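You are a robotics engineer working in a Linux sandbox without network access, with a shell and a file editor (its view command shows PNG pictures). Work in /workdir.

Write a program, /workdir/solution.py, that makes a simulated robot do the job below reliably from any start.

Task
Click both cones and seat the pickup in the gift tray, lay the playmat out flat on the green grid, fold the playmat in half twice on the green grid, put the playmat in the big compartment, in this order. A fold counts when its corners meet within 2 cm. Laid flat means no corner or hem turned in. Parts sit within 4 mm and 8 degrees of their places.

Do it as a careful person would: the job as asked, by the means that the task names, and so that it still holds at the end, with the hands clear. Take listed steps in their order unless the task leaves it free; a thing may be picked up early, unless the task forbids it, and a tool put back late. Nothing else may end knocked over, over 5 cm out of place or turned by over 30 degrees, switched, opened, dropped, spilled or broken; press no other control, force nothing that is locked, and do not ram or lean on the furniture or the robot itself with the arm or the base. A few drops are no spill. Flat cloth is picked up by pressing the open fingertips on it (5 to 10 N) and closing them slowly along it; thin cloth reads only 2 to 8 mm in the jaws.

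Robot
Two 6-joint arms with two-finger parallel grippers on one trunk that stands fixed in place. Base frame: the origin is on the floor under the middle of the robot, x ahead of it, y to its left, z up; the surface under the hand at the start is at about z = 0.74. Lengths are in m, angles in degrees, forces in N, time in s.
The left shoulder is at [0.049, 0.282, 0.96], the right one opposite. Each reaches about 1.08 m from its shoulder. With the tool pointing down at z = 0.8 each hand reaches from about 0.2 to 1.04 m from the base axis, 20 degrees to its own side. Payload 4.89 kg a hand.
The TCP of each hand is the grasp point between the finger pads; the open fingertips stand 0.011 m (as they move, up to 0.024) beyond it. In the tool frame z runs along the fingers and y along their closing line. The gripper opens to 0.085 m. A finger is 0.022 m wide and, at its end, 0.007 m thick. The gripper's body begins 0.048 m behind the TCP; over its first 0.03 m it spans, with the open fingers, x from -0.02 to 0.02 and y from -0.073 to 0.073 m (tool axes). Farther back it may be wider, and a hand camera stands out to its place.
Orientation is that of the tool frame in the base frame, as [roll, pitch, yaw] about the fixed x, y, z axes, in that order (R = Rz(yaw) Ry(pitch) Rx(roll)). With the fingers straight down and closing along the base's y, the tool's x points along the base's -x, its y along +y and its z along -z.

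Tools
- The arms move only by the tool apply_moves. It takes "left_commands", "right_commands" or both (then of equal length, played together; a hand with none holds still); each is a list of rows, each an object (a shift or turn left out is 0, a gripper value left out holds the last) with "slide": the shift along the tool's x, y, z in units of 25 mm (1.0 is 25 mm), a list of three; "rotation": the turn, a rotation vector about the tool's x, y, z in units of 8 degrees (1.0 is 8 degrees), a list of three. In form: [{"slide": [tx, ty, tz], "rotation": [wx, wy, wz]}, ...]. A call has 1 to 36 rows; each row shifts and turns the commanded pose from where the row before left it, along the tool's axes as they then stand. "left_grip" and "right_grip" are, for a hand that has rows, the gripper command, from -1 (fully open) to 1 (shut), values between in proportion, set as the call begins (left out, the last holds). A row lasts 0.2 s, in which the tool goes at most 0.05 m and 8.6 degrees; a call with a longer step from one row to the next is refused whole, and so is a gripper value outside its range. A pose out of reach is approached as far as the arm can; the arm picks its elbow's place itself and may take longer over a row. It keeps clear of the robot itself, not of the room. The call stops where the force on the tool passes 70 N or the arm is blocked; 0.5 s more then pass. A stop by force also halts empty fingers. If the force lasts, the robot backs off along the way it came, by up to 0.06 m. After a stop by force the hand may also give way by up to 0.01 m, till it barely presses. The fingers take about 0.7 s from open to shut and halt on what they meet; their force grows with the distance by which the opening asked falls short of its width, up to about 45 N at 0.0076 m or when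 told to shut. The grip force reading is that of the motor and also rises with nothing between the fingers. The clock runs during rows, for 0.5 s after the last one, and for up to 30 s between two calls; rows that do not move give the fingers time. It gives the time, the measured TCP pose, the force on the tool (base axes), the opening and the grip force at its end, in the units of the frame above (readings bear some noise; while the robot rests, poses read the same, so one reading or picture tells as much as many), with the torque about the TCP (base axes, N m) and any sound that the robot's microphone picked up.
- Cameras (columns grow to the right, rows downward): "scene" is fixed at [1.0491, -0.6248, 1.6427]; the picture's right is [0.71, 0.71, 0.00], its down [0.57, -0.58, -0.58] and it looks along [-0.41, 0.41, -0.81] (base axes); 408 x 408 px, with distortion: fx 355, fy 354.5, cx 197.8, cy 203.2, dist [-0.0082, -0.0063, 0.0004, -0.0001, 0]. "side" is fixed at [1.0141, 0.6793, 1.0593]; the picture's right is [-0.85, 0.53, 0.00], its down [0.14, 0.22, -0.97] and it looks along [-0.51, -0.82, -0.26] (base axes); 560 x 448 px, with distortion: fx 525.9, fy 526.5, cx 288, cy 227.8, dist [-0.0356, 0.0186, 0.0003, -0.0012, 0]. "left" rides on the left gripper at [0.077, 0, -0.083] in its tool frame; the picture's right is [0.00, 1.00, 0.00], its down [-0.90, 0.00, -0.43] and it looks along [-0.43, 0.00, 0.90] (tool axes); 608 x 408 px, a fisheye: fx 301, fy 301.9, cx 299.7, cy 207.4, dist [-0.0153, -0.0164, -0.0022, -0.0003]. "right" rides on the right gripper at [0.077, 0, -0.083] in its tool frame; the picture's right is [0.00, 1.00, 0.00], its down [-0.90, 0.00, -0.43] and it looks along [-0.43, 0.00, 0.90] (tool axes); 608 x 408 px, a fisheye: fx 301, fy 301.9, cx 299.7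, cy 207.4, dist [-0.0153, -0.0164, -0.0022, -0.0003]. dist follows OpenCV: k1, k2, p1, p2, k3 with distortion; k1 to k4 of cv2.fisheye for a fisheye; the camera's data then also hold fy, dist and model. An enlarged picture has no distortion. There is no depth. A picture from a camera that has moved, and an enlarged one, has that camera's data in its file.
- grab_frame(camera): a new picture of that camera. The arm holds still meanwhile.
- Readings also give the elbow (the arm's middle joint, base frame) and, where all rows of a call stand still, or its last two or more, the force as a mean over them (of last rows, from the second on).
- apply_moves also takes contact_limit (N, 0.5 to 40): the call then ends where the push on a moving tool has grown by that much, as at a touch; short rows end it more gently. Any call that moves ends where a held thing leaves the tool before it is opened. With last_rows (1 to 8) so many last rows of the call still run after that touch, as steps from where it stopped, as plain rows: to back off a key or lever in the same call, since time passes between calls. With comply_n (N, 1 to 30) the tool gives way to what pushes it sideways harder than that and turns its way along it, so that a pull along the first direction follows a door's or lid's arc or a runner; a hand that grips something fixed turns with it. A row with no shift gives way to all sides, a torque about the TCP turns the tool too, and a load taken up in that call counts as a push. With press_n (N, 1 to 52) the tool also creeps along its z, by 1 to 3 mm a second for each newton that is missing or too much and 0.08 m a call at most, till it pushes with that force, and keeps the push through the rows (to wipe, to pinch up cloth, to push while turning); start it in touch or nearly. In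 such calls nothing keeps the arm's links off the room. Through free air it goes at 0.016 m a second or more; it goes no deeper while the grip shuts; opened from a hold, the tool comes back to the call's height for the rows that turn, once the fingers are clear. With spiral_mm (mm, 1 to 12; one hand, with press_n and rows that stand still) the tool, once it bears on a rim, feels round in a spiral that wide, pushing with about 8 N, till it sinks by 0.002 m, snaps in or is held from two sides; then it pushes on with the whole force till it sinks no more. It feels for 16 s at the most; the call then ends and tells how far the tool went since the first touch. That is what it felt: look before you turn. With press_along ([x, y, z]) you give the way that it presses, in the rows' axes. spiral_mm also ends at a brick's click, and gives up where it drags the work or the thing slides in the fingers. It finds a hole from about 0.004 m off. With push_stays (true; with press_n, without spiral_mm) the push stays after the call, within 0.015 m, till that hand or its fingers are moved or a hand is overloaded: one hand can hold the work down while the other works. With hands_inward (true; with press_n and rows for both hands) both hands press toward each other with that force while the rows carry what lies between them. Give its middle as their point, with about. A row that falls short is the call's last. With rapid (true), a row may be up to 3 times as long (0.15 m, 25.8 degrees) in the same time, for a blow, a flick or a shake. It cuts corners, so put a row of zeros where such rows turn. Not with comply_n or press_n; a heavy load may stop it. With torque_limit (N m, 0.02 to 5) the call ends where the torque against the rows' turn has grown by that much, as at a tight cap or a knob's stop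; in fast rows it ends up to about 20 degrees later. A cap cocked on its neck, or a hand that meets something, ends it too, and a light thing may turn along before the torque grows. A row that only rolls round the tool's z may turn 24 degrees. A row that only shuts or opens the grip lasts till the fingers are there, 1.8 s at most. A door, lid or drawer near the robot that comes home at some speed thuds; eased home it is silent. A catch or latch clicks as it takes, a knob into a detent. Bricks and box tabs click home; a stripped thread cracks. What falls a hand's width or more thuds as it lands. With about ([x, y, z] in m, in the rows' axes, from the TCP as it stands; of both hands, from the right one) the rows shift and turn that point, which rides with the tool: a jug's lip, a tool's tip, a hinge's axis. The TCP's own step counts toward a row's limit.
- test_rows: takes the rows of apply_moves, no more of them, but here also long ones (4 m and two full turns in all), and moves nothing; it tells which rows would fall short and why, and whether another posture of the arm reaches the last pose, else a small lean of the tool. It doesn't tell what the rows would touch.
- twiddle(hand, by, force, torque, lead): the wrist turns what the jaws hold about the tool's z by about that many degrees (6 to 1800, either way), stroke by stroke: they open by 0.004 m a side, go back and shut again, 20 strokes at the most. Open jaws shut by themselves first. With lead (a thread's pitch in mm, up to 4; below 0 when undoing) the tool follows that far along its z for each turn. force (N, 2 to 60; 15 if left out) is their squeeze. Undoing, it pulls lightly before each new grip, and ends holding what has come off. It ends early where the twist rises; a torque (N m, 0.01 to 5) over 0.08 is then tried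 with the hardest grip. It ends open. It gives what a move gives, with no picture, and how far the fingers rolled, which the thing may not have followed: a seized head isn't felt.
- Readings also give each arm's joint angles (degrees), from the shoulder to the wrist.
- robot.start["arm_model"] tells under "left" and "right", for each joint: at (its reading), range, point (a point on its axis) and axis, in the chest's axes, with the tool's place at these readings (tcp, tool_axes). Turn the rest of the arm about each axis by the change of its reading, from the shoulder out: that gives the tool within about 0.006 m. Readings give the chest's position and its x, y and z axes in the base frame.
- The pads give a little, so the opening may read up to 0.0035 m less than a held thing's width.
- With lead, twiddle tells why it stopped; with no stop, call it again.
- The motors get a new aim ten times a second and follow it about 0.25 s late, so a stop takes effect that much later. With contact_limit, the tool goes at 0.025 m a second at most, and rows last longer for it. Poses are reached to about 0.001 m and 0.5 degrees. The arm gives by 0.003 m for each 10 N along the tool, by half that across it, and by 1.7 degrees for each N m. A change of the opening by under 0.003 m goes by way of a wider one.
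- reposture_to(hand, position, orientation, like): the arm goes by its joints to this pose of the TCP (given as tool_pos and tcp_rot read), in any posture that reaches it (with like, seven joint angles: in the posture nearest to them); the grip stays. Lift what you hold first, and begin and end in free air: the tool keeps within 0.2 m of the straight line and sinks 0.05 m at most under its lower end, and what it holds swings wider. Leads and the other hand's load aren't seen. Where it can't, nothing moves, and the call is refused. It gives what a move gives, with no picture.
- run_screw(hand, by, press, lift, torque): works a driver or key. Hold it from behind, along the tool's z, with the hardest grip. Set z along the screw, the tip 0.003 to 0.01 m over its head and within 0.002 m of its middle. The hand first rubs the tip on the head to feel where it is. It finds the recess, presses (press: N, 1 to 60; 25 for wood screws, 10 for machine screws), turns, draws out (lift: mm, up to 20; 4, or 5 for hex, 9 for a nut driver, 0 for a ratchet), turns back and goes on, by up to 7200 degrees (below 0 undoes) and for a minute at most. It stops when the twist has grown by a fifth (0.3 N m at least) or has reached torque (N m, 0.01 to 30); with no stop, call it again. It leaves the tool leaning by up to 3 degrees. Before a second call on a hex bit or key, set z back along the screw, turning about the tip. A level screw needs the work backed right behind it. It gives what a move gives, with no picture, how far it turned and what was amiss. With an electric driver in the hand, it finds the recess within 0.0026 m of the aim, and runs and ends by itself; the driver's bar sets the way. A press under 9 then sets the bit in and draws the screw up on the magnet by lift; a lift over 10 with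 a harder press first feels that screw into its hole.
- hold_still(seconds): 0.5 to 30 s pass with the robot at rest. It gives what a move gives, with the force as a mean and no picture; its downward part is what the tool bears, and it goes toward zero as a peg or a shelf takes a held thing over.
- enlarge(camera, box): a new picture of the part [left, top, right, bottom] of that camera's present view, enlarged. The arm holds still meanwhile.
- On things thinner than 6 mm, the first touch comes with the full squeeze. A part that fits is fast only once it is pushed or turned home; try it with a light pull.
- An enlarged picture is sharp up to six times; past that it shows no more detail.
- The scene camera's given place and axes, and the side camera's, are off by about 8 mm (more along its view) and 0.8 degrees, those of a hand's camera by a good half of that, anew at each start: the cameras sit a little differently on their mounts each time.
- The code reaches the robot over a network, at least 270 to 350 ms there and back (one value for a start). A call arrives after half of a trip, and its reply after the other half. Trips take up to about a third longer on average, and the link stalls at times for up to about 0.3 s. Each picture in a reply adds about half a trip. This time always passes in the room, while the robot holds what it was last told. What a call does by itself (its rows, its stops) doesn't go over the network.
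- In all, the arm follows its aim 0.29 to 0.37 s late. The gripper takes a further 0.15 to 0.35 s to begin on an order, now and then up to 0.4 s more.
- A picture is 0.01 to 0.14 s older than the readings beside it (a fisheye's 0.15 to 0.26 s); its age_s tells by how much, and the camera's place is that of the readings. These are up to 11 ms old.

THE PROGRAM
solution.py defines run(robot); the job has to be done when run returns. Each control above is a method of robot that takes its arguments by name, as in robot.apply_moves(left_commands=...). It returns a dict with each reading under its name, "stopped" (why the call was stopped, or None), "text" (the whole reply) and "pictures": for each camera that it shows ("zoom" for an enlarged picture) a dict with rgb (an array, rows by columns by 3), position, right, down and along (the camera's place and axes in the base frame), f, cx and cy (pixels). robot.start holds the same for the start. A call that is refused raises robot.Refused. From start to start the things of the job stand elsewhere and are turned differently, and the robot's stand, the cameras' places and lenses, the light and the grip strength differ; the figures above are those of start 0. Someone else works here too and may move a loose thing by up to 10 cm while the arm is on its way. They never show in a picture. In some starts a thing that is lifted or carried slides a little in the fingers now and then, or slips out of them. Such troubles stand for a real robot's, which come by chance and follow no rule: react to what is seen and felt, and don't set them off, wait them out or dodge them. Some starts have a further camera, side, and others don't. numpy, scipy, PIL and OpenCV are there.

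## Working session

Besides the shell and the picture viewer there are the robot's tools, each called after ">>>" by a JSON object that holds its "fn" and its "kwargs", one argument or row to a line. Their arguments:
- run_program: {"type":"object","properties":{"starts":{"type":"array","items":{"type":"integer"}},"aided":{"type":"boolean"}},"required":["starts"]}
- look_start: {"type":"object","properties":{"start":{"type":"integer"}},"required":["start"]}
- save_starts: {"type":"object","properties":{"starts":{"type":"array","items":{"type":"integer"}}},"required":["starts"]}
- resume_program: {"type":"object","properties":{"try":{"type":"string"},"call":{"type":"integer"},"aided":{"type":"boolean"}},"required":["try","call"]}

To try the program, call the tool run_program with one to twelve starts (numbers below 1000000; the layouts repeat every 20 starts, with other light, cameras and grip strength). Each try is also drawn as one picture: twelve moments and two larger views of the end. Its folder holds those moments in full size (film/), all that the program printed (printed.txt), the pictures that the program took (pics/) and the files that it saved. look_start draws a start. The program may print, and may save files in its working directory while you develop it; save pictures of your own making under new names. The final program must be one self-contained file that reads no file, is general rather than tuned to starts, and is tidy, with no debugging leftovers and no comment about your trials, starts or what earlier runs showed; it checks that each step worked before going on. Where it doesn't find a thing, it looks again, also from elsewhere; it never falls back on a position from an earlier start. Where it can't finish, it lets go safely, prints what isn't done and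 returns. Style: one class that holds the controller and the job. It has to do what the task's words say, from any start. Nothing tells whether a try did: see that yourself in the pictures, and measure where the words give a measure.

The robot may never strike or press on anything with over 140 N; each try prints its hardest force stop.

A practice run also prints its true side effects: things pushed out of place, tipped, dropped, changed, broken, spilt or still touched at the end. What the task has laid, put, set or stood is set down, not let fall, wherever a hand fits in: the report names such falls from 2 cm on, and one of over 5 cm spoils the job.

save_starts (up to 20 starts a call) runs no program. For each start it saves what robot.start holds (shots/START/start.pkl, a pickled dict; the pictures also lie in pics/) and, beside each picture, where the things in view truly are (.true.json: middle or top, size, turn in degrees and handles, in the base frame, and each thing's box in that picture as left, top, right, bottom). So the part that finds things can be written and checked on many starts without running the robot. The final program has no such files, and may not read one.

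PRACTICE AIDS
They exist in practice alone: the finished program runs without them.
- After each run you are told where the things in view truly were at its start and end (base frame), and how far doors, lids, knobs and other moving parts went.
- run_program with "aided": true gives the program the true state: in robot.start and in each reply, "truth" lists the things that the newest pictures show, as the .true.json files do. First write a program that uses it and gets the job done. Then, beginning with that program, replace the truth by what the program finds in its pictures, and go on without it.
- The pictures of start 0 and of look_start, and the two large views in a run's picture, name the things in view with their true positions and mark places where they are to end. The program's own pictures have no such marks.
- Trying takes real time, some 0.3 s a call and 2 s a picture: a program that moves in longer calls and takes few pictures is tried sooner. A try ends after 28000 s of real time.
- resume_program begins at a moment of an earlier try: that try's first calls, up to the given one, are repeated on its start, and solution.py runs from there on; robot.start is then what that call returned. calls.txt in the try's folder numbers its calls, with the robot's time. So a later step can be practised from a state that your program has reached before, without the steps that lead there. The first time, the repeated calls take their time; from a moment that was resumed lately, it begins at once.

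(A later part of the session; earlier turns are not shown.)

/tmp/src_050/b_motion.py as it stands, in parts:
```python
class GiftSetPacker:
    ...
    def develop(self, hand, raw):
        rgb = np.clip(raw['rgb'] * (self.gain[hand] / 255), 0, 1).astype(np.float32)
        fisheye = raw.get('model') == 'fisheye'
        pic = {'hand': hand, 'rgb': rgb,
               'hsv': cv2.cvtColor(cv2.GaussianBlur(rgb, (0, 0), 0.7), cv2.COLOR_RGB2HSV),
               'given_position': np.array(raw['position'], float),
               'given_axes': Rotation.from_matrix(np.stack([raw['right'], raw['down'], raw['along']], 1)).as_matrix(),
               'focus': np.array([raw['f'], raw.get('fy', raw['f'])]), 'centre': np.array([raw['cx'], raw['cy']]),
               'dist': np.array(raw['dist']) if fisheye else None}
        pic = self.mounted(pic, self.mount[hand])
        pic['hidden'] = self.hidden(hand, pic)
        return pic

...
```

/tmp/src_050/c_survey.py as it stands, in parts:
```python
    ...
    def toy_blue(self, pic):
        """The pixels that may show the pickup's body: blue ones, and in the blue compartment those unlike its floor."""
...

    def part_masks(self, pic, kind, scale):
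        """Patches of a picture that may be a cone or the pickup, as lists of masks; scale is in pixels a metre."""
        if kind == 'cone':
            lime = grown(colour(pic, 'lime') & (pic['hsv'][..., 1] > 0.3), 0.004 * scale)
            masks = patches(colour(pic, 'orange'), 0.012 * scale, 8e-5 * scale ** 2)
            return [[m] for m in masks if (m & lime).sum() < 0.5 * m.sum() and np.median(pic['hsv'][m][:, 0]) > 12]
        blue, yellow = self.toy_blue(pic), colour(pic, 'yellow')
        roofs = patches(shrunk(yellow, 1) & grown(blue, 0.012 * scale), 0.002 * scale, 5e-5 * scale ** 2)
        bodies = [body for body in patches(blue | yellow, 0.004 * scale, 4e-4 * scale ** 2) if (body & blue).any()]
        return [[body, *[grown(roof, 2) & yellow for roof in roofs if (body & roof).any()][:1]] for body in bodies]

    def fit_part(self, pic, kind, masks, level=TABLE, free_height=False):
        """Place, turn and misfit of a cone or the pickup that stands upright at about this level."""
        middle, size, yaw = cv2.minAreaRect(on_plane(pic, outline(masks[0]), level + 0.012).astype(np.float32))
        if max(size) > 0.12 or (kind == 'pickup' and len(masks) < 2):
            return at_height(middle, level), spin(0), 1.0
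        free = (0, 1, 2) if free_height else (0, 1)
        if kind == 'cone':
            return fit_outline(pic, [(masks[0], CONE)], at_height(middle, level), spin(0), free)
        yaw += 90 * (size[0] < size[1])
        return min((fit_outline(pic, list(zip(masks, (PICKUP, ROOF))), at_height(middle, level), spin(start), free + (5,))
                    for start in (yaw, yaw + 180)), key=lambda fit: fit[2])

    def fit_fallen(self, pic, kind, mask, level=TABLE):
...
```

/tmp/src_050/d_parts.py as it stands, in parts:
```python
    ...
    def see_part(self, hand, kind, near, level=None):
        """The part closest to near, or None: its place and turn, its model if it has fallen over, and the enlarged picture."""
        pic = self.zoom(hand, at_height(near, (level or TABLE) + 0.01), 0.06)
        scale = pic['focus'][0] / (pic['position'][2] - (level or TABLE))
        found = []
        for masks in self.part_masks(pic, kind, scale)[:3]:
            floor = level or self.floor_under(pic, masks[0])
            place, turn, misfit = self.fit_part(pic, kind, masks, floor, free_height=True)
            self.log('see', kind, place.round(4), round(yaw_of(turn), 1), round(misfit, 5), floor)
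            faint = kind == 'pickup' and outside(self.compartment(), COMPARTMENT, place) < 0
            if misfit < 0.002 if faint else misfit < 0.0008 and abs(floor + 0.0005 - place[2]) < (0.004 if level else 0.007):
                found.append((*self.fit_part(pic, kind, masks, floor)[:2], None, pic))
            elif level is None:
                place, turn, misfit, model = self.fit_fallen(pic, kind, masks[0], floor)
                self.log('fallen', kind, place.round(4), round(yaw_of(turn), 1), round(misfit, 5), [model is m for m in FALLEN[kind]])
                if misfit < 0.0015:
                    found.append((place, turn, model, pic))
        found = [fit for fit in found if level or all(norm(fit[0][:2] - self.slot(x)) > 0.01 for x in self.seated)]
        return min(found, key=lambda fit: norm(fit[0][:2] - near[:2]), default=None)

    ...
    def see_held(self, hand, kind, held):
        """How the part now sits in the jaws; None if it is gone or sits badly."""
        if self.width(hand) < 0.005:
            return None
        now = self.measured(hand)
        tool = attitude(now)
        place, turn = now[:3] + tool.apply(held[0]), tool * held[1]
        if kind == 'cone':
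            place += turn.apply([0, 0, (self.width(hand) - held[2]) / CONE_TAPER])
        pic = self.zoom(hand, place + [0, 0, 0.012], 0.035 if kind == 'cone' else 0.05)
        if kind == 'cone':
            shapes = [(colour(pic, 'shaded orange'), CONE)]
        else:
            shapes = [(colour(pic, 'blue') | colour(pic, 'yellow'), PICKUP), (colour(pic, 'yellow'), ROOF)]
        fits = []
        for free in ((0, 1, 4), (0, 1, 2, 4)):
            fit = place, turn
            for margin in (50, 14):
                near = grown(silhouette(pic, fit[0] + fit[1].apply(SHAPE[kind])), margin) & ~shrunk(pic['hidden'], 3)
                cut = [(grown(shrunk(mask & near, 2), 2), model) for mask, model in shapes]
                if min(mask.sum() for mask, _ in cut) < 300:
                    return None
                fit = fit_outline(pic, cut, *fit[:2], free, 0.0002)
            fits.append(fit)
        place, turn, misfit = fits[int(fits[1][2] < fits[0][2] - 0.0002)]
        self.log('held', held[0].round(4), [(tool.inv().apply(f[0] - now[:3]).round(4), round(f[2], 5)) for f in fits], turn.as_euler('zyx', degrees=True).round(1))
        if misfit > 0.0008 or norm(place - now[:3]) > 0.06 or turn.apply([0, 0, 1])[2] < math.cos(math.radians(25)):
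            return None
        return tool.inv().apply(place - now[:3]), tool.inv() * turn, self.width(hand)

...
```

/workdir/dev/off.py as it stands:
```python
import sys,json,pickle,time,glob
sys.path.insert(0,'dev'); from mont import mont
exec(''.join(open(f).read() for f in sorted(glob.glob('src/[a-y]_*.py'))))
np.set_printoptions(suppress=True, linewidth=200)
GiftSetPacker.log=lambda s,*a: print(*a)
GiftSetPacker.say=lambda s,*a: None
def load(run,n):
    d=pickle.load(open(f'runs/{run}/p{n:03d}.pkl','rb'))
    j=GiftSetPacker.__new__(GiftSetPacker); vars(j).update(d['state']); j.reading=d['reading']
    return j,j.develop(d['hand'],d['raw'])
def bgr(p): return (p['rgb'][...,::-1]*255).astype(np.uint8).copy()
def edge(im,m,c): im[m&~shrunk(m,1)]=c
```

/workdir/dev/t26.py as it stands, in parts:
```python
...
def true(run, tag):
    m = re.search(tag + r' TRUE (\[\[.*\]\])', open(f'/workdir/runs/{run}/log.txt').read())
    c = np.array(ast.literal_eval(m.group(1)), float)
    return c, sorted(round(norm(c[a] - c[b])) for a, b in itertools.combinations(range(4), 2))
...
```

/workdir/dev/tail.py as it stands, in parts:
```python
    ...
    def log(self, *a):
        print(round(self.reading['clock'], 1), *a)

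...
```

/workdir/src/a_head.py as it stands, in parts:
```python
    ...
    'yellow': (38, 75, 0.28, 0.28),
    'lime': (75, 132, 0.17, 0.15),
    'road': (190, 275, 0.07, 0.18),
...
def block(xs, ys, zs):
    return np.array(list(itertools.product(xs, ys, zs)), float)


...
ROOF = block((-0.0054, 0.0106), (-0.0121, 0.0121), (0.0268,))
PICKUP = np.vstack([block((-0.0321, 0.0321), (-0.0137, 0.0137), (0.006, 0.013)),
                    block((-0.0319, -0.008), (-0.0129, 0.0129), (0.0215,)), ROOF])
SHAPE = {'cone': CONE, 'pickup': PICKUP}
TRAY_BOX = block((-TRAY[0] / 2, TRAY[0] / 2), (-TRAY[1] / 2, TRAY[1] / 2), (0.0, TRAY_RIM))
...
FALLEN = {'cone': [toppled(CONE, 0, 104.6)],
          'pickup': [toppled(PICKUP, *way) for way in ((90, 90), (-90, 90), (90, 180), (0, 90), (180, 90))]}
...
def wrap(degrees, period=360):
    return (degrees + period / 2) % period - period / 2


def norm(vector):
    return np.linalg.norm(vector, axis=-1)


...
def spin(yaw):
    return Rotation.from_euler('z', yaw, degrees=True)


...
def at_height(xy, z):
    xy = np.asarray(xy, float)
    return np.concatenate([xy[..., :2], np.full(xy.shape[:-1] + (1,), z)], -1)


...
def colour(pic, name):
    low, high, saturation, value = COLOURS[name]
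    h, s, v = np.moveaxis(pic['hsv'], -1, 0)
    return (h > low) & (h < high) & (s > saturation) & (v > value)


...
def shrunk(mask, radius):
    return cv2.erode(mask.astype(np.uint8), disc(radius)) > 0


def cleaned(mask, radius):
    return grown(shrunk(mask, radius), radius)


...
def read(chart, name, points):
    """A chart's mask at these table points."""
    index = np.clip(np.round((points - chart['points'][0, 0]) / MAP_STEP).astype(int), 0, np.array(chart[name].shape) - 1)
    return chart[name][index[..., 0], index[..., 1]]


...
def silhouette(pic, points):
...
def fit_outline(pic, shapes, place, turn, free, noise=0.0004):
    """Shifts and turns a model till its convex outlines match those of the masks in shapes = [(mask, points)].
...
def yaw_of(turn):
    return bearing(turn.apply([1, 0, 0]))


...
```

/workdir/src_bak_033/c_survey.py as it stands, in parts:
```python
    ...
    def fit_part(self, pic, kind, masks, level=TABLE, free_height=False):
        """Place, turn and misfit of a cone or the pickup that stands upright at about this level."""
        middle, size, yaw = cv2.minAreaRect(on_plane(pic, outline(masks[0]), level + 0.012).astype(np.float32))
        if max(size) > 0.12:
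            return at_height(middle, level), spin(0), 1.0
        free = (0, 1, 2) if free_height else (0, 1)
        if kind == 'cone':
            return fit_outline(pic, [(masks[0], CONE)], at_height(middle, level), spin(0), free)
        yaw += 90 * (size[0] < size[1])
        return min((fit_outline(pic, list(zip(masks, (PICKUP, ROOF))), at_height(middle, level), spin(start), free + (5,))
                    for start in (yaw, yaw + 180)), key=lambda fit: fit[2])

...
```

View /tmp/a.png

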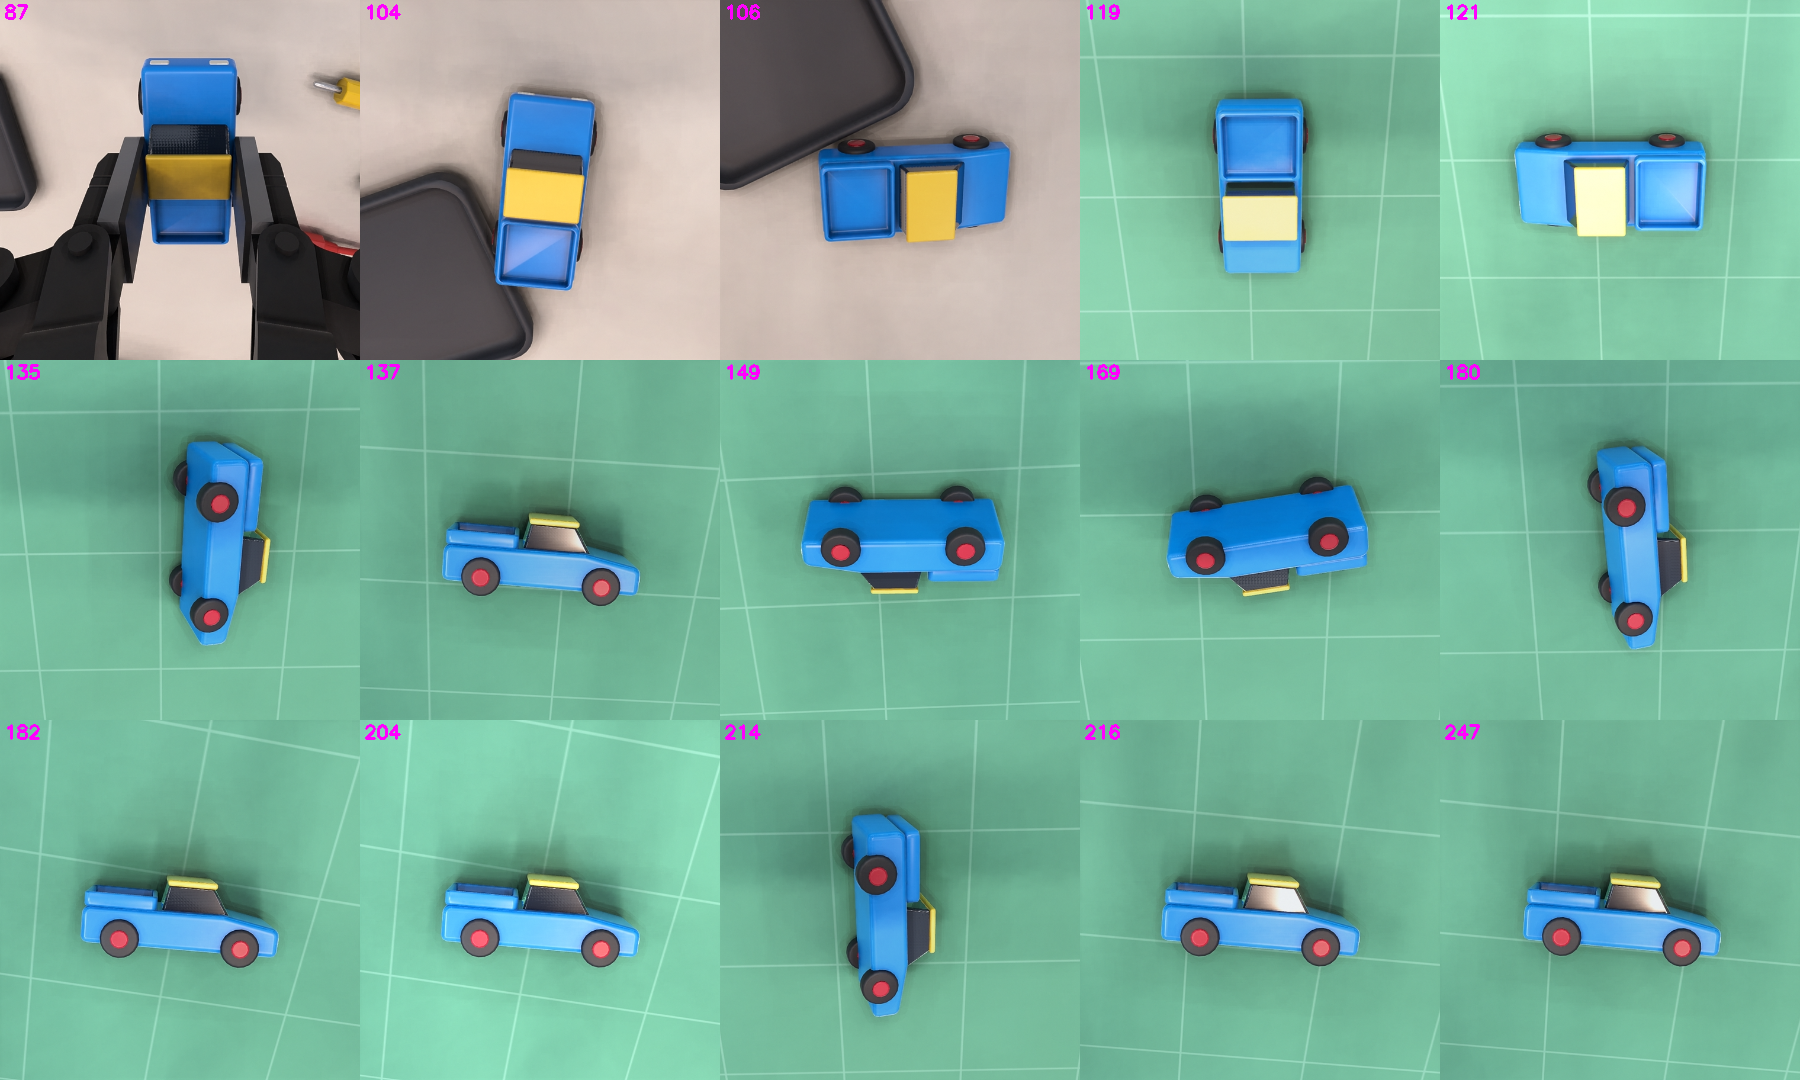

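```bash
cd /workdir; sed -n 200,345p src/a_head.py; cat > dev/t31.py <<'E'
exec(open('dev/off.py').read())
import re
run = '051_start30'
for n in range(1, 75):
    try: j, pic = load(run, n)
    except FileNotFoundError: break
    if pic['dist'] is not None or j.reading['clock'] < 110 or j.reading['clock'] > 225: continue
    d = pickle.load(open(f'runs/{run}/p{n:03d}.pkl', 'rb'))
    raw = cv2.cvtColor(d['raw']['rgb'].astype(np.float32) / 255, cv2.COLOR_RGB2HSV)
    m = shrunk((raw[..., 0] > 35) & (raw[..., 0] < 75) & (raw[..., 1] > 0.2), 2)
    print(n, j.reading['clock'], j.gain[d['hand']].round(2), m.sum(), np.median(d['raw']['rgb'][m], 0), np.median(pic['hsv'][m], 0).round(2), colour(pic, 'yellow').sum())
E
python3 dev/t31.py; grep -A12 SLIP runs/050_start21/log.txt | cut -c1-150;  grep -B3 -A6 "fallen" runs/051_start32/log.txt | cut -c1-150; grep -A8 SLIP runs/051_start34/log.txt | cut -c1-150
```

```text
def project(pic, points):
    x, y, z = np.moveaxis((np.asarray(points, float) - pic['position']) @ pic['axes'], -1, 0)
    if pic['dist'] is None:
        scale = 1 / np.maximum(z, 1e-6)
    else:
        r = np.hypot(x, y) + 1e-12
        angle = np.arctan2(r, z)
        scale = np.where(angle < 1.03, angle * np.polyval([*pic['dist'][::-1], 1], angle ** 2), 1e3) / r
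    return np.stack([x, y], -1) * scale[..., None] * pic['focus'] + pic['centre']


def on_plane(pic, pixels, z=TABLE):
    """Where the rays of these pixels meet the level plane at height z."""
    xy = (np.asarray(pixels, float) - pic['centre']) / pic['focus']
    if pic['dist'] is not None:
        bent = angle = norm(xy) + 1e-12
        for _ in range(6):
            angle = bent / np.polyval([*pic['dist'][::-1], 1], angle ** 2)
        xy = xy * (np.tan(np.minimum(angle, 1.5)) / bent)[..., None]
    rays = np.concatenate([xy, np.ones_like(xy[..., :1])], -1) @ pic['axes'].T
    return pic['position'][:2] + rays[..., :2] * ((z - pic['position'][2]) / np.minimum(rays[..., 2], -1e-3))[..., None]


def at_height(xy, z):
    xy = np.asarray(xy, float)
    return np.concatenate([xy[..., :2], np.full(xy.shape[:-1] + (1,), z)], -1)


def lattice(frame, size, step):
    """Table points that cover a rectangle, as an array [along its x, along its y, 2]."""
    u, v = (np.arange(-round(s / step / 2), round(s / step / 2) + 1) * step for s in size)
    return frame[:2] + turned(np.stack(np.meshgrid(u, v, indexing='ij'), -1), frame[2])


def sample(pic, image, points):
    uv = project(pic, points).astype(np.float32)
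    return cv2.remap(image.astype(np.float32), uv[..., 0], uv[..., 1], cv2.INTER_LINEAR)


def colour(pic, name):
    low, high, saturation, value = COLOURS[name]
    h, s, v = np.moveaxis(pic['hsv'], -1, 0)
    return (h > low) & (h < high) & (s > saturation) & (v > value)


def disc(radius):
    return cv2.getStructuringElement(cv2.MORPH_ELLIPSE, (2 * int(radius) + 1,) * 2)


def grown(mask, radius):
    return cv2.dilate(mask.astype(np.uint8), disc(radius)) > 0


def shrunk(mask, radius):
    return cv2.erode(mask.astype(np.uint8), disc(radius)) > 0


def cleaned(mask, radius):
    return grown(shrunk(mask, radius), radius)


def patches(mask, gap, least):
    """The parts of a mask that lie over gap pixels apart and have at least so many pixels, largest first."""
    labels, count = ndimage.label(grown(mask, gap / 2))
    sizes = np.bincount(labels[mask], minlength=count + 1)
    return [mask & (labels == k) for k in np.argsort(-sizes) if k and sizes[k] >= least]


def outline(mask):
    contours, _ = cv2.findContours(mask.astype(np.uint8), cv2.RETR_EXTERNAL, cv2.CHAIN_APPROX_NONE)
    return np.vstack([c[:, 0] for c in contours]).astype(float)


def read(chart, name, points):
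    """A chart's mask at these table points."""
    index = np.clip(np.round((points - chart['points'][0, 0]) / MAP_STEP).astype(int), 0, np.array(chart[name].shape) - 1)
    return chart[name][index[..., 0], index[..., 1]]


def rim_of(chart, mask):
    """The outline of a patch of a chart, counter-clockwise, as table points one map step apart."""
    rim = chart['points'][0, 0] + outline(mask)[:, ::-1] * MAP_STEP
    if cross(rim, np.roll(rim, -1, 0)).sum() < 0:
        rim = rim[::-1]
    rim = ndimage.gaussian_filter1d(rim, 1.5, axis=0, mode='wrap')
    run = np.append(0, np.cumsum(norm(np.diff(rim, axis=0))))
    return np.stack([np.interp(np.arange(0, run[-1], MAP_STEP), run, values) for values in rim.T], 1)


def silhouette(pic, points):
    mask = np.zeros(pic['rgb'].shape[:2], np.uint8)
    pixels = project(pic, points)
    pixels = pixels[np.abs(pixels).max(1) < 2e4]
    if len(pixels) > 2:
        cv2.fillConvexPoly(mask, cv2.convexHull(pixels.round().astype(np.int32)), 1)
    return mask > 0


def fit_outline(pic, shapes, place, turn, free, noise=0.0004):
    """Shifts and turns a model till its convex outlines match those of the masks in shapes = [(mask, points)].

    free lists the degrees of freedom: 0 to 2 shift along, 3 to 5 turn about, the model's own axes.
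    Gives the place, the turn and the mean misfit in metres.
    """
    eye, level = pic['position'], place[2]
    ways = ring(1, 0, 72)[:, :2].T
    seen, clear = [], []
    for mask, _ in shapes:
        pixels = outline(mask)
        extents = on_plane(pic, pixels, level) @ ways
        u, v = pixels[extents.argmax(0)].astype(int).T
        seen.append(extents.max(0))
        clear.append(~pic['hidden'][v, u])
    clear = np.concatenate(clear)

    def moved(values):
        step = np.zeros(6)
        step[list(free)] = values
        return place + turn.apply(step[:3]), turn * Rotation.from_rotvec(step[3:] * 20)

    def misfit(values):
        p, r = moved(values)
        rays = [r.apply(points) + p - eye for _, points in shapes]
        excess = np.concatenate([((eye[:2] + ray[:, :2] * ((level - eye[2]) / ray[:, 2:])) @ ways).max(0) - extent
                                 for ray, extent in zip(rays, seen)]) / noise
        return np.append(np.where(clear, excess, np.minimum(excess, 0)), values * 30)

    values = np.zeros(len(free))
    for loss in ('soft_l1', 'cauchy'):
        values = least_squares(misfit, values, loss=loss, x_scale=0.001, max_nfev=40).x
    errors = np.minimum(np.abs(misfit(values)[:len(clear)]), 15) * noise
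    return *moved(values), errors.sum() / clear.sum() if clear.mean() > 0.3 else 1.0


def yaw_of(turn):
    return bearing(turn.apply([1, 0, 0]))


def require(condition, problem):
    if not condition:
        raise RuntimeError(problem)


26 111.4 [0.91 0.96 1.  ] 9287 [244. 200.  79.] [48.13  0.64  0.87] 9968
27 120.4 [0.91 0.96 1.  ] 11572 [152. 117.  40.] [45.11  0.71  0.54] 12173
28 138.4 [0.96 0.98 1.  ] 0 [nan nan nan] [nan nan nan] 0
31 146.4 [0.91 0.96 1.  ] 10117 [255. 216.  96.] [49.9   0.58  0.9 ] 10890
32 151.1 [0.91 0.96 1.  ] 9264 [236. 196.  78.] [49.07  0.64  0.84] 10110
33 178.6 [0.91 0.96 1.  ] 8408 [245. 239. 183.] [70.39  0.2   0.9 ] 551
34 183.3 [0.91 0.96 1.  ] 454 [255. 255. 182.] [74.18  0.26  0.96] 632
35 216.4 [0.96 0.98 1.  ] 502 [235. 224. 112.] [56.09  0.52  0.88] 871
36 221.1 [0.96 0.98 1.  ] 701 [230. 226. 132.] [59.12  0.4   0.87] 1036
127.4 SLIP stopped in row 8 (right hand): the held thing left the tool; the commanded pose is now the measured one
133.3 spot pickup [0.573 0.241] 0.0032
143.1 see pickup [0.5783 0.2452 0.74  ] 0.0 1.0 0.74
143.1 fallen pickup [0.5752 0.245  0.74  ] -99.5 0.00074 [False, True, False, False, False]
147.5 see pickup [0.5686 0.2389 0.7448] -19.0 0.00366 0.74
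147.5 fallen pickup [0.5729 0.2457 0.74  ] -98.5 0.00048 [False, True, False, False, False]
155.0 grasp right [0.5734, 0.2473, 0.7672, 81.4996, 0.025, -0.5093] F [0.1, 0.0, 8.5] w 0.0657 gf 28.6 []
168.7 see pickup [ 0.6797 -0.0387  0.74  ] 0.0 1.0 0.74
168.7 fallen pickup [ 0.6766 -0.0417  0.74  ] -91.0 0.0009 [False, True, False, False, False]
173.3 see pickup [ 0.6715 -0.0484  0.7451] -10.6 0.00366 0.74
173.3 fallen pickup [ 0.6743 -0.041   0.74  ] -89.1 0.0007 [False, True, False, False, False]
180.1 see pickup [ 0.6757 -0.0423  0.74  ] 0.0 1.0 0.74
180.1 fallen pickup [ 0.6761 -0.0348  0.74  ] 83.1 0.00095 [True, False, False, False, False]
33.0 spot cone [0.446 0.224] 0.0018
36.6 see cone [0.3786 0.1881 0.7402] 0.0 5e-05 0.74
36.6 see cone [0.4477 0.2265 0.7399] 0.0 0.00098 0.74
36.6 fallen cone [0.4549 0.2294 0.74  ] 19.8 0.001 [True]
43.1 grasp left [0.3763, 0.1887, 0.7781, 0.0005, -0.3, 0.2] F [0.5, -0.4, 0.2] w 0.0149 gf 38.8 []
44.7 held [-0.0025 -0.0004  0.0381] [(array([-0.0018,  0.0001,  0.0381]), np.float64(0.00026)), (array([-0.0051,  0.0005,  0.0474]), np.float64(0.0001
51.1 peg [0.001  0.0012] [0.0104 0.0122] 0.57
53.2 held [-0.0018  0.0001  0.0381] [(array([-0.0021,  0.0004,  0.0381]), np.float64(0.00026)), (array([-0.005 ,  0.0006,  0.0456]), np.float64(0.0001
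60.0 touch -0.0105 left [0.6336, 0.0707, 0.8186, 0.0001, 0.1, -0.1] F [0.9, -0.9, -0.1] w 0.0149 gf 39.0 ["stopped in row 5 (left hand): the force on 
62.8 spiral 0.0000 left [0.6329, 0.071, 0.8081, 0.0002, -0.2, 0.1] F [-1.1, 0.3, 0.4] w 0.0149 gf 38.9 ['the left tool went since the first touch: [-0
--
98.0 seated cone [-0.0001  0.0007] 0
102.2 see pickup [0.4041 0.3633 0.7401] -127.5 0.00023 0.74
107.6 see pickup [0.4036 0.3624 0.74  ] 0.0 1.0 0.74
107.6 fallen pickup [0.4061 0.3662 0.74  ] -37.5 0.00149 [False, False, True, False, False]
112.0 see pickup [0.4039 0.3627 0.7404] -127.5 0.00022 0.74
116.5 see pickup [0.4037 0.3622 0.74  ] 0.0 1.0 0.74
116.5 fallen pickup [0.4063 0.3658 0.74  ] -37.5 0.00143 [False, False, True, False, False]
125.2 grasp left [0.404, 0.3668, 0.7636, -37.7001, 0.1403, 0.018] F [0.2, -0.2, 2.5] w 0.0656 gf 38.1 []
141.1 see pickup [0.5267 0.1715 0.7408] -0.1 0.00021 0.74
143.5 see pickup [0.5266 0.1715 0.7406] 0.2 0.00021 0.74
149.8 grasp left [0.526, 0.1707, 0.7753, 0.1004, 0.1009, -0.4998] F [0.9, -1.3, 2.1] w 0.0289 gf 38.8 []
151.5 held [-0.0006  0.0007  0.0353] [(array([-0.0003,  0.0001,  0.0353]), np.float64(0.0002)), (array([-0.    ,  0.0001,  0.0351]), np.float64(0.0001
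154.3 insert [  0.5763  -0.0548 190.1279] 8 18 0.81
150.2 SLIP stopped in row 4 (right hand): the held thing left the tool; the commanded pose is now the measured one
155.2 spot pickup [0.594 0.043] 0.0017
162.3 see pickup [0.5921 0.0429 0.7408] -172.5 0.00019 0.74
174.1 grasp right [0.5928, 0.0427, 0.762, -82.4999, 0.0861, 0.1122] F [0.6, -0.2, -0.5] w 0.0653 gf 36.7 []
187.7 see pickup [0.7382 0.0586 0.7409] -180.0 0.0002 0.74
195.0 grasp right [0.7395, 0.0598, 0.775, 0.1, 0.0, 0.0] F [-0.7, -1.0, 3.3] w 0.0289 gf 37.0 []
196.8 held [ 0.0009 -0.0012  0.035 ] [(array([ 0.0012, -0.    ,  0.035 ]), np.float64(0.00028)), (array([ 0.0014, -0.    ,  0.0348]), np.float64(0.000
200.7 SLIP stopped in row 14 (right hand): the held thing left the tool; the commanded pose is now the measured one
205.5 spot pickup [ 0.691 -0.196] 0.0026
209.2 see pickup [ 0.6907 -0.1939  0.7446] -175.8 0.00023 0.744
216.5 grasp right [0.6903, -0.1946, 0.7795, 4.1998, 0.0851, 0.2068] F [0.7, -0.6, 2.4] w 0.0289 gf 36.4 []
218.2 held [-0.0008  0.0006  0.0355] [(array([-0.0005, -0.0001,  0.0355]), np.float64(0.0015)), (array([0.0175, 0.0001, 0.0178]), np.float64(0.00126))
224.2 SLIP stopped in row 8 (right hand): the held thing left the tool; the commanded pose is now the measured one
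238.9 spot pickup [ 0.694 -0.152] 0.0022
242.7 see pickup [ 0.6946 -0.1508  0.7446] -176.9 0.00021 0.744
249.5 grasp right [0.6954, -0.15, 0.779, 3.1, 0.0054, -0.0999] F [-0.4, -0.6, 2.5] w 0.0289 gf 36.8 []
251.2 held [ 0.0007 -0.0008  0.035 ] [(array([0.0011, 0.    , 0.035 ]), np.float64(0.0016)), (array([0.0196, 0.0004, 0.0169]), np.float64(0.0008))] [-
265.2 see pickup [0.6587 0.0414 0.741 ] -179.7 0.0002 0.74
272.4 grasp right [0.659, 0.0418, 0.7754, 0.4, -0.0, -0.0] F [0.8, 0.3, 0.9] w 0.029 gf 36.7 []
274.1 held [-0.0002 -0.0004  0.0354] [(array([0.0001, 0.0001, 0.0354]), np.float64(0.00027)), (array([-0.0004,  0.    ,  0.0358]), np.float64(0.00026)
278.2 insert [ 0.6486 -0.232   6.7363] 7 15 0.95
numpy/_core/fromnumeric.py:3860: RuntimeWarning: Mean of empty slice.
  return _methods._mean(a, axis=axis, dtype=dtype,
numpy/_core/_methods.py:136: RuntimeWarning: invalid value encountered in divide
  ret = um.true_divide(
```

```bash
cd /workdir; cat > dev/t32.py <<'E'
"""Replays every sighting of the pickup in stored runs."""
exec(open('dev/off.py').read())
import re, io, contextlib
def job(run):
    text = open(f'runs/{run}/log.txt').read()
    seen = {}
    for m in re.finditer(r'^(\S+) see pickup \[([^\]]*)\] (\S+) (\S+) (\S+)', text, re.M):
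        seen.setdefault(float(m.group(1)), []).append((np.array(m.group(2).split(), float), float(m.group(3)), float(m.group(4)), float(m.group(5))))
    out = []
    files = sorted(glob.glob(f'runs/{run}/p[0-9]*.pkl'))
    clocks = [(n + 1, round(d['reading']['clock'], 1), d['raw'].get('model')) for n, d in enumerate(pickle.load(open(f, 'rb')) for f in files)]
    for clock, olds in seen.items():
        n = [k for k, c, model in clocks if c == clock and model != 'fisheye'][-1]
        j, pic = load(run, n)
        old = min(olds, key=lambda o: o[2])
        j.zoom = lambda *a: pic
        level = 0.762 if abs(old[3] - 0.762) < 0.001 else None
        with contextlib.redirect_stdout(io.StringIO()) as buf: r = j.see_part(pic['hand'], 'pickup', old[0], level)
        mis = [float(l.split()[-2]) for l in buf.getvalue().splitlines() if l.startswith('see')]
        if r is None: s = f'NONE {min(mis, default=9)}'
        elif r[2] is not None: s = f'F{[r[2] is m for m in FALLEN["pickup"]].index(True)}@{yaw_of(r[1]):.0f}'
        else: s = f'{1e3 * old[2]:.2f}>{1e3 * min(mis):.2f} d{1e3 * norm(r[0][:2] - old[0][:2]):.1f} a{wrap(yaw_of(r[1]) - old[1]):.1f}'
        out.append(f'[{n} {s}]')
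    return run + ' ' + ' '.join(out)
import multiprocessing as mp
with mp.Pool(2) as pool:
    for line in pool.imap(job, [d.split('/')[1] for a in sys.argv[1:] for d in sorted(glob.glob(f'runs/{a}'))]): print(line, flush=True)
E
python3 - <<'E'
def sub(f, a, b):
    s = open(f).read(); assert s.count(a) == 1, (f, a, s.count(a)); open(f, 'w').write(s.replace(a, b))
H, M, C, D = 'src/a_head.py', 'src/b_motion.py', 'src/c_survey.py', 'src/d_parts.py'
sub(H, """PICKUP = np.vstack([block((-0.0321, 0.0321), (-0.0137, 0.0137), (0.006, 0.013)),
                    block((-0.0319, -0.008), (-0.0129, 0.0129), (0.0215,)), ROOF])
""", """BODY = np.vstack([block((-0.0321, 0.0321), (-0.0137, 0.0137), (0.006, 0.013)), block((-0.0319, -0.008), (-0.0129, 0.0129), (0.0215,))])
PICKUP = np.vstack([BODY, ROOF])
""")
sub(H, """    'lime': (75""", """    'glaring yellow': (48, 80, 0.14, 0.7),
    'lime': (75""")
sub(M, """        fisheye = raw.get('model') == 'fisheye'
""", """        rgb = np.where(raw['rgb'] > 252, rgb.max(-1, keepdims=True), rgb)
        fisheye = raw.get('model') == 'fisheye'
""")
sub(C, """        blue, yellow = self.toy_blue(pic), colour(pic, 'yellow')
""", """        blue, yellow = self.toy_blue(pic), self.toy_yellow(pic)
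""")
sub(C, '''    def part_masks(self''', '''    def toy_yellow(self, pic):
        """The pixels that may show the pickup's roof, which a lamp's glare can make pale."""
        return colour(pic, 'yellow') | cleaned(colour(pic, 'glaring yellow'), 3)

    def part_masks(self''')
sub(C, """        if max(size) > 0.12 or (kind == 'pickup' and len(masks) < 2):
            return at_height(middle, level), spin(0), 1.0
""", """        if max(size) > 0.12:
            return at_height(middle, level), spin(0), 1.0
""")
sub(C, """        return min((fit_outline(pic, list(zip(masks, (PICKUP, ROOF))), at_height(middle, level), spin(start), free + (5,))
                    for start in (yaw, yaw + 180)), key=lambda fit: fit[2])
""", """
        def fit(shapes):
            return min((fit_outline(pic, shapes, at_height(middle, level), spin(start), free + (5,)) for start in (yaw, yaw + 180)),
                       key=lambda fit: fit[2])

        whole = fit(list(zip(masks, (PICKUP, ROOF)))) if len(masks) == 2 else (at_height(middle, level), spin(0), 1.0)
        blue = masks[0] & colour(pic, 'blue')
        if whole[2] > 0.0008 and blue.sum() > 100:
            body = fit([(blue, BODY)])
            roof = silhouette(pic, body[0] + body[1].apply(ROOF))
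            if body[2] < whole[2] and (roof & (pic['hsv'][..., 2] > 0.6) & ~colour(pic, 'bluish')).sum() > 0.7 * roof.sum():
                return body
        return whole
""")
sub(D, "                if misfit < 0.0015:\n", "                if misfit < (0.0015 if kind == 'cone' else 0.002):\n")
sub(D, """            shapes = [(colour(pic, 'blue') | colour(pic, 'yellow'), PICKUP), (colour(pic, 'yellow'), ROOF)]
""", """            roof = self.toy_yellow(pic)
            shapes = [(colour(pic, 'blue') | roof, PICKUP), (roof, ROOF)] if roof.sum() > 4000 else [(colour(pic, 'blue'), BODY)]
""")
E
grep -n "colour(pic, 'yellow')\|'yellow'" src/*.py; time python3 dev/t32.py '051_*' 050_start21 050_start25 050_start28 2>&1 | cut -c1-900
```

```text
src/a_head.py:60:    'yellow': (38, 75, 0.28, 0.28),
src/c_survey.py:165:        return colour(pic, 'yellow') | cleaned(colour(pic, 'glaring yellow'), 3)
051_start21 [26 0.32>0.32 d0.2 a0.0] [27 0.19>0.19 d0.6 a-0.0] [32 0.26>0.26 d0.7 a0.0]
051_start22 [23 0.22>0.22 d0.2 a-0.0] [24 0.20>0.20 d0.3 a-0.0] [29 0.24>0.24 d0.6 a-0.1]
051_start23 [23 0.65>0.65 d0.1 a-0.1] [24 0.18>0.18 d0.3 a-0.0] [29 0.18>0.18 d0.3 a0.1]
051_start30 [26 0.19>0.19 d0.1 a-0.0] [31 1.28>0.21 d7.6 a1.0] [32 1.15>0.47 d4.7 a-0.9] [33 1000.00>0.22 d0.5 a0.2] [34 1000.00>0.19 d2.0 a0.2] [35 F1@94] [36 F1@88] [39 F1@94] [40 F1@88] [41 F1@-98] [46 F1@-177] [47 F1@100] [48 F1@94] [49 F1@100] [50 F1@94] [53 F1@99] [54 F1@94] [57 F1@100] [58 F1@94] [59 F1@96] [60 F1@91] [61 F1@95] [62 F1@90] [65 F1@96] [66 F1@90] [69 F1@96] [70 F1@90] [73 F1@96] [74 F1@90]
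051_start31 [23 0.19>0.19 d0.4 a-0.0] [24 0.18>0.18 d0.2 a-0.0] [29 0.18>0.19 d0.6 a-0.1]
051_start32 [27 0.23>0.28 d0.1 a-0.0] [28 1000.00>0.18 d0.5 a-127.6] [29 0.22>0.25 d0.3 a-0.0] [30 1000.00>0.19 d0.5 a-127.6] [31 0.21>0.21 d0.3 a-0.0] [32 0.21>0.20 d0.3 a0.0] [37 0.18>0.18 d0.3 a-0.1]
051_start34 [25 0.22>0.23 d0.6 a-0.0] [26 0.21>0.20 d0.2 a-0.0] [28 0.19>0.19 d0.2 a-0.0] [31 0.19>0.19 d0.3 a-0.0] [32 0.20>0.20 d0.4 a0.1] [36 0.23>0.23 d0.3 a0.0] [41 0.21>0.21 d0.2 a-0.0] [43 0.20>0.20 d0.5 a0.1] [48 0.23>0.23 d0.2 a-0.0]
051_start35 [23 0.19>0.19 d0.2 a-0.0] [24 0.17>0.17 d0.0 a-0.0] [29 0.61>0.61 d1.7 a-0.5]
051_start36 [23 0.21>0.21 d0.3 a-0.0] [28 0.25>0.25 d0.6 a0.0]
051_start37 [26 0.26>0.26 d0.0 a-0.0] [27 0.21>0.21 d0.3 a0.0] [31 0.18>0.20 d0.2 a0.1] [32 0.21>0.22 d0.0 a0.0] [37 0.24>0.24 d0.8 a0.1]
051_start38 [24 0.16>0.16 d0.5 a-0.0] [29 0.25>0.25 d0.4 a0.0]
051_start39 [23 0.21>0.21 d1.1 a0.0] [24 0.21>0.20 d1.0 a-0.4] [26 0.18>0.18 d0.3 a-0.0] [31 0.25>0.25 d0.5 a0.0]
050_start21 [23 0.31>0.31 d0.2 a0.1] [24 0.20>0.20 d0.5 a0.0] [27 0.21>0.21 d0.5 a-0.0] [28 0.20>0.21 d0.7 a-0.0] [32 F1@-100] [33 F1@-99] [34 F1@-91] [35 F1@-89] [36 F0@83] [37 F1@-89] [38 0.16>0.16 d0.0 a0.0] [43 0.25>0.25 d0.6 a-0.0] [90 0.22>0.22 d0.8 a0.0]
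050_start25 [29 0.18>0.18 d0.2 a0.0] [30 0.19>0.19 d0.1 a0.1] [34 0.22>0.22 d0.2 a0.1] [35 0.21>0.21 d0.2 a-0.0] [37 0.19>0.18 d0.1 a-0.0] [42 0.21>0.21 d0.6 a-0.0] [89 0.21>0.21 d0.0 a-0.0]
050_start28 [26 0.15>0.16 d0.9 a0.0] [27 0.18>0.18 d0.4 a-0.1] [30 0.16>0.16 d0.8 a-0.0] [31 0.18>0.18 d0.5 a-0.0] [32 0.16>0.17 d0.1 a0.1] [37 0.24>0.24 d0.3 a-0.0] [80 0.23>0.23 d0.6 a-0.1]
real	0m10.061s
user	0m17.288s
sys	0m0.873s
```

```bash
cd /workdir; ls; wc -l src/*.py; ls runs | tail -15
```

```text
__pycache__
dev
pics
runs
shots
solution.py
src
src_bak_033
start0
view
   344 src/a_head.py
   250 src/b_motion.py
   229 src/c_survey.py
   389 src/d_parts.py
   128 src/e_matview.py
   623 src/f_mat.py
    80 src/g_job.py
     4 src/z_run.py
  2047 total
050_start36
050_start37
050_start39
051_start21
051_start22
051_start23
051_start30
051_start31
051_start32
051_start34
051_start35
051_start36
051_start37
051_start38
051_start39
```

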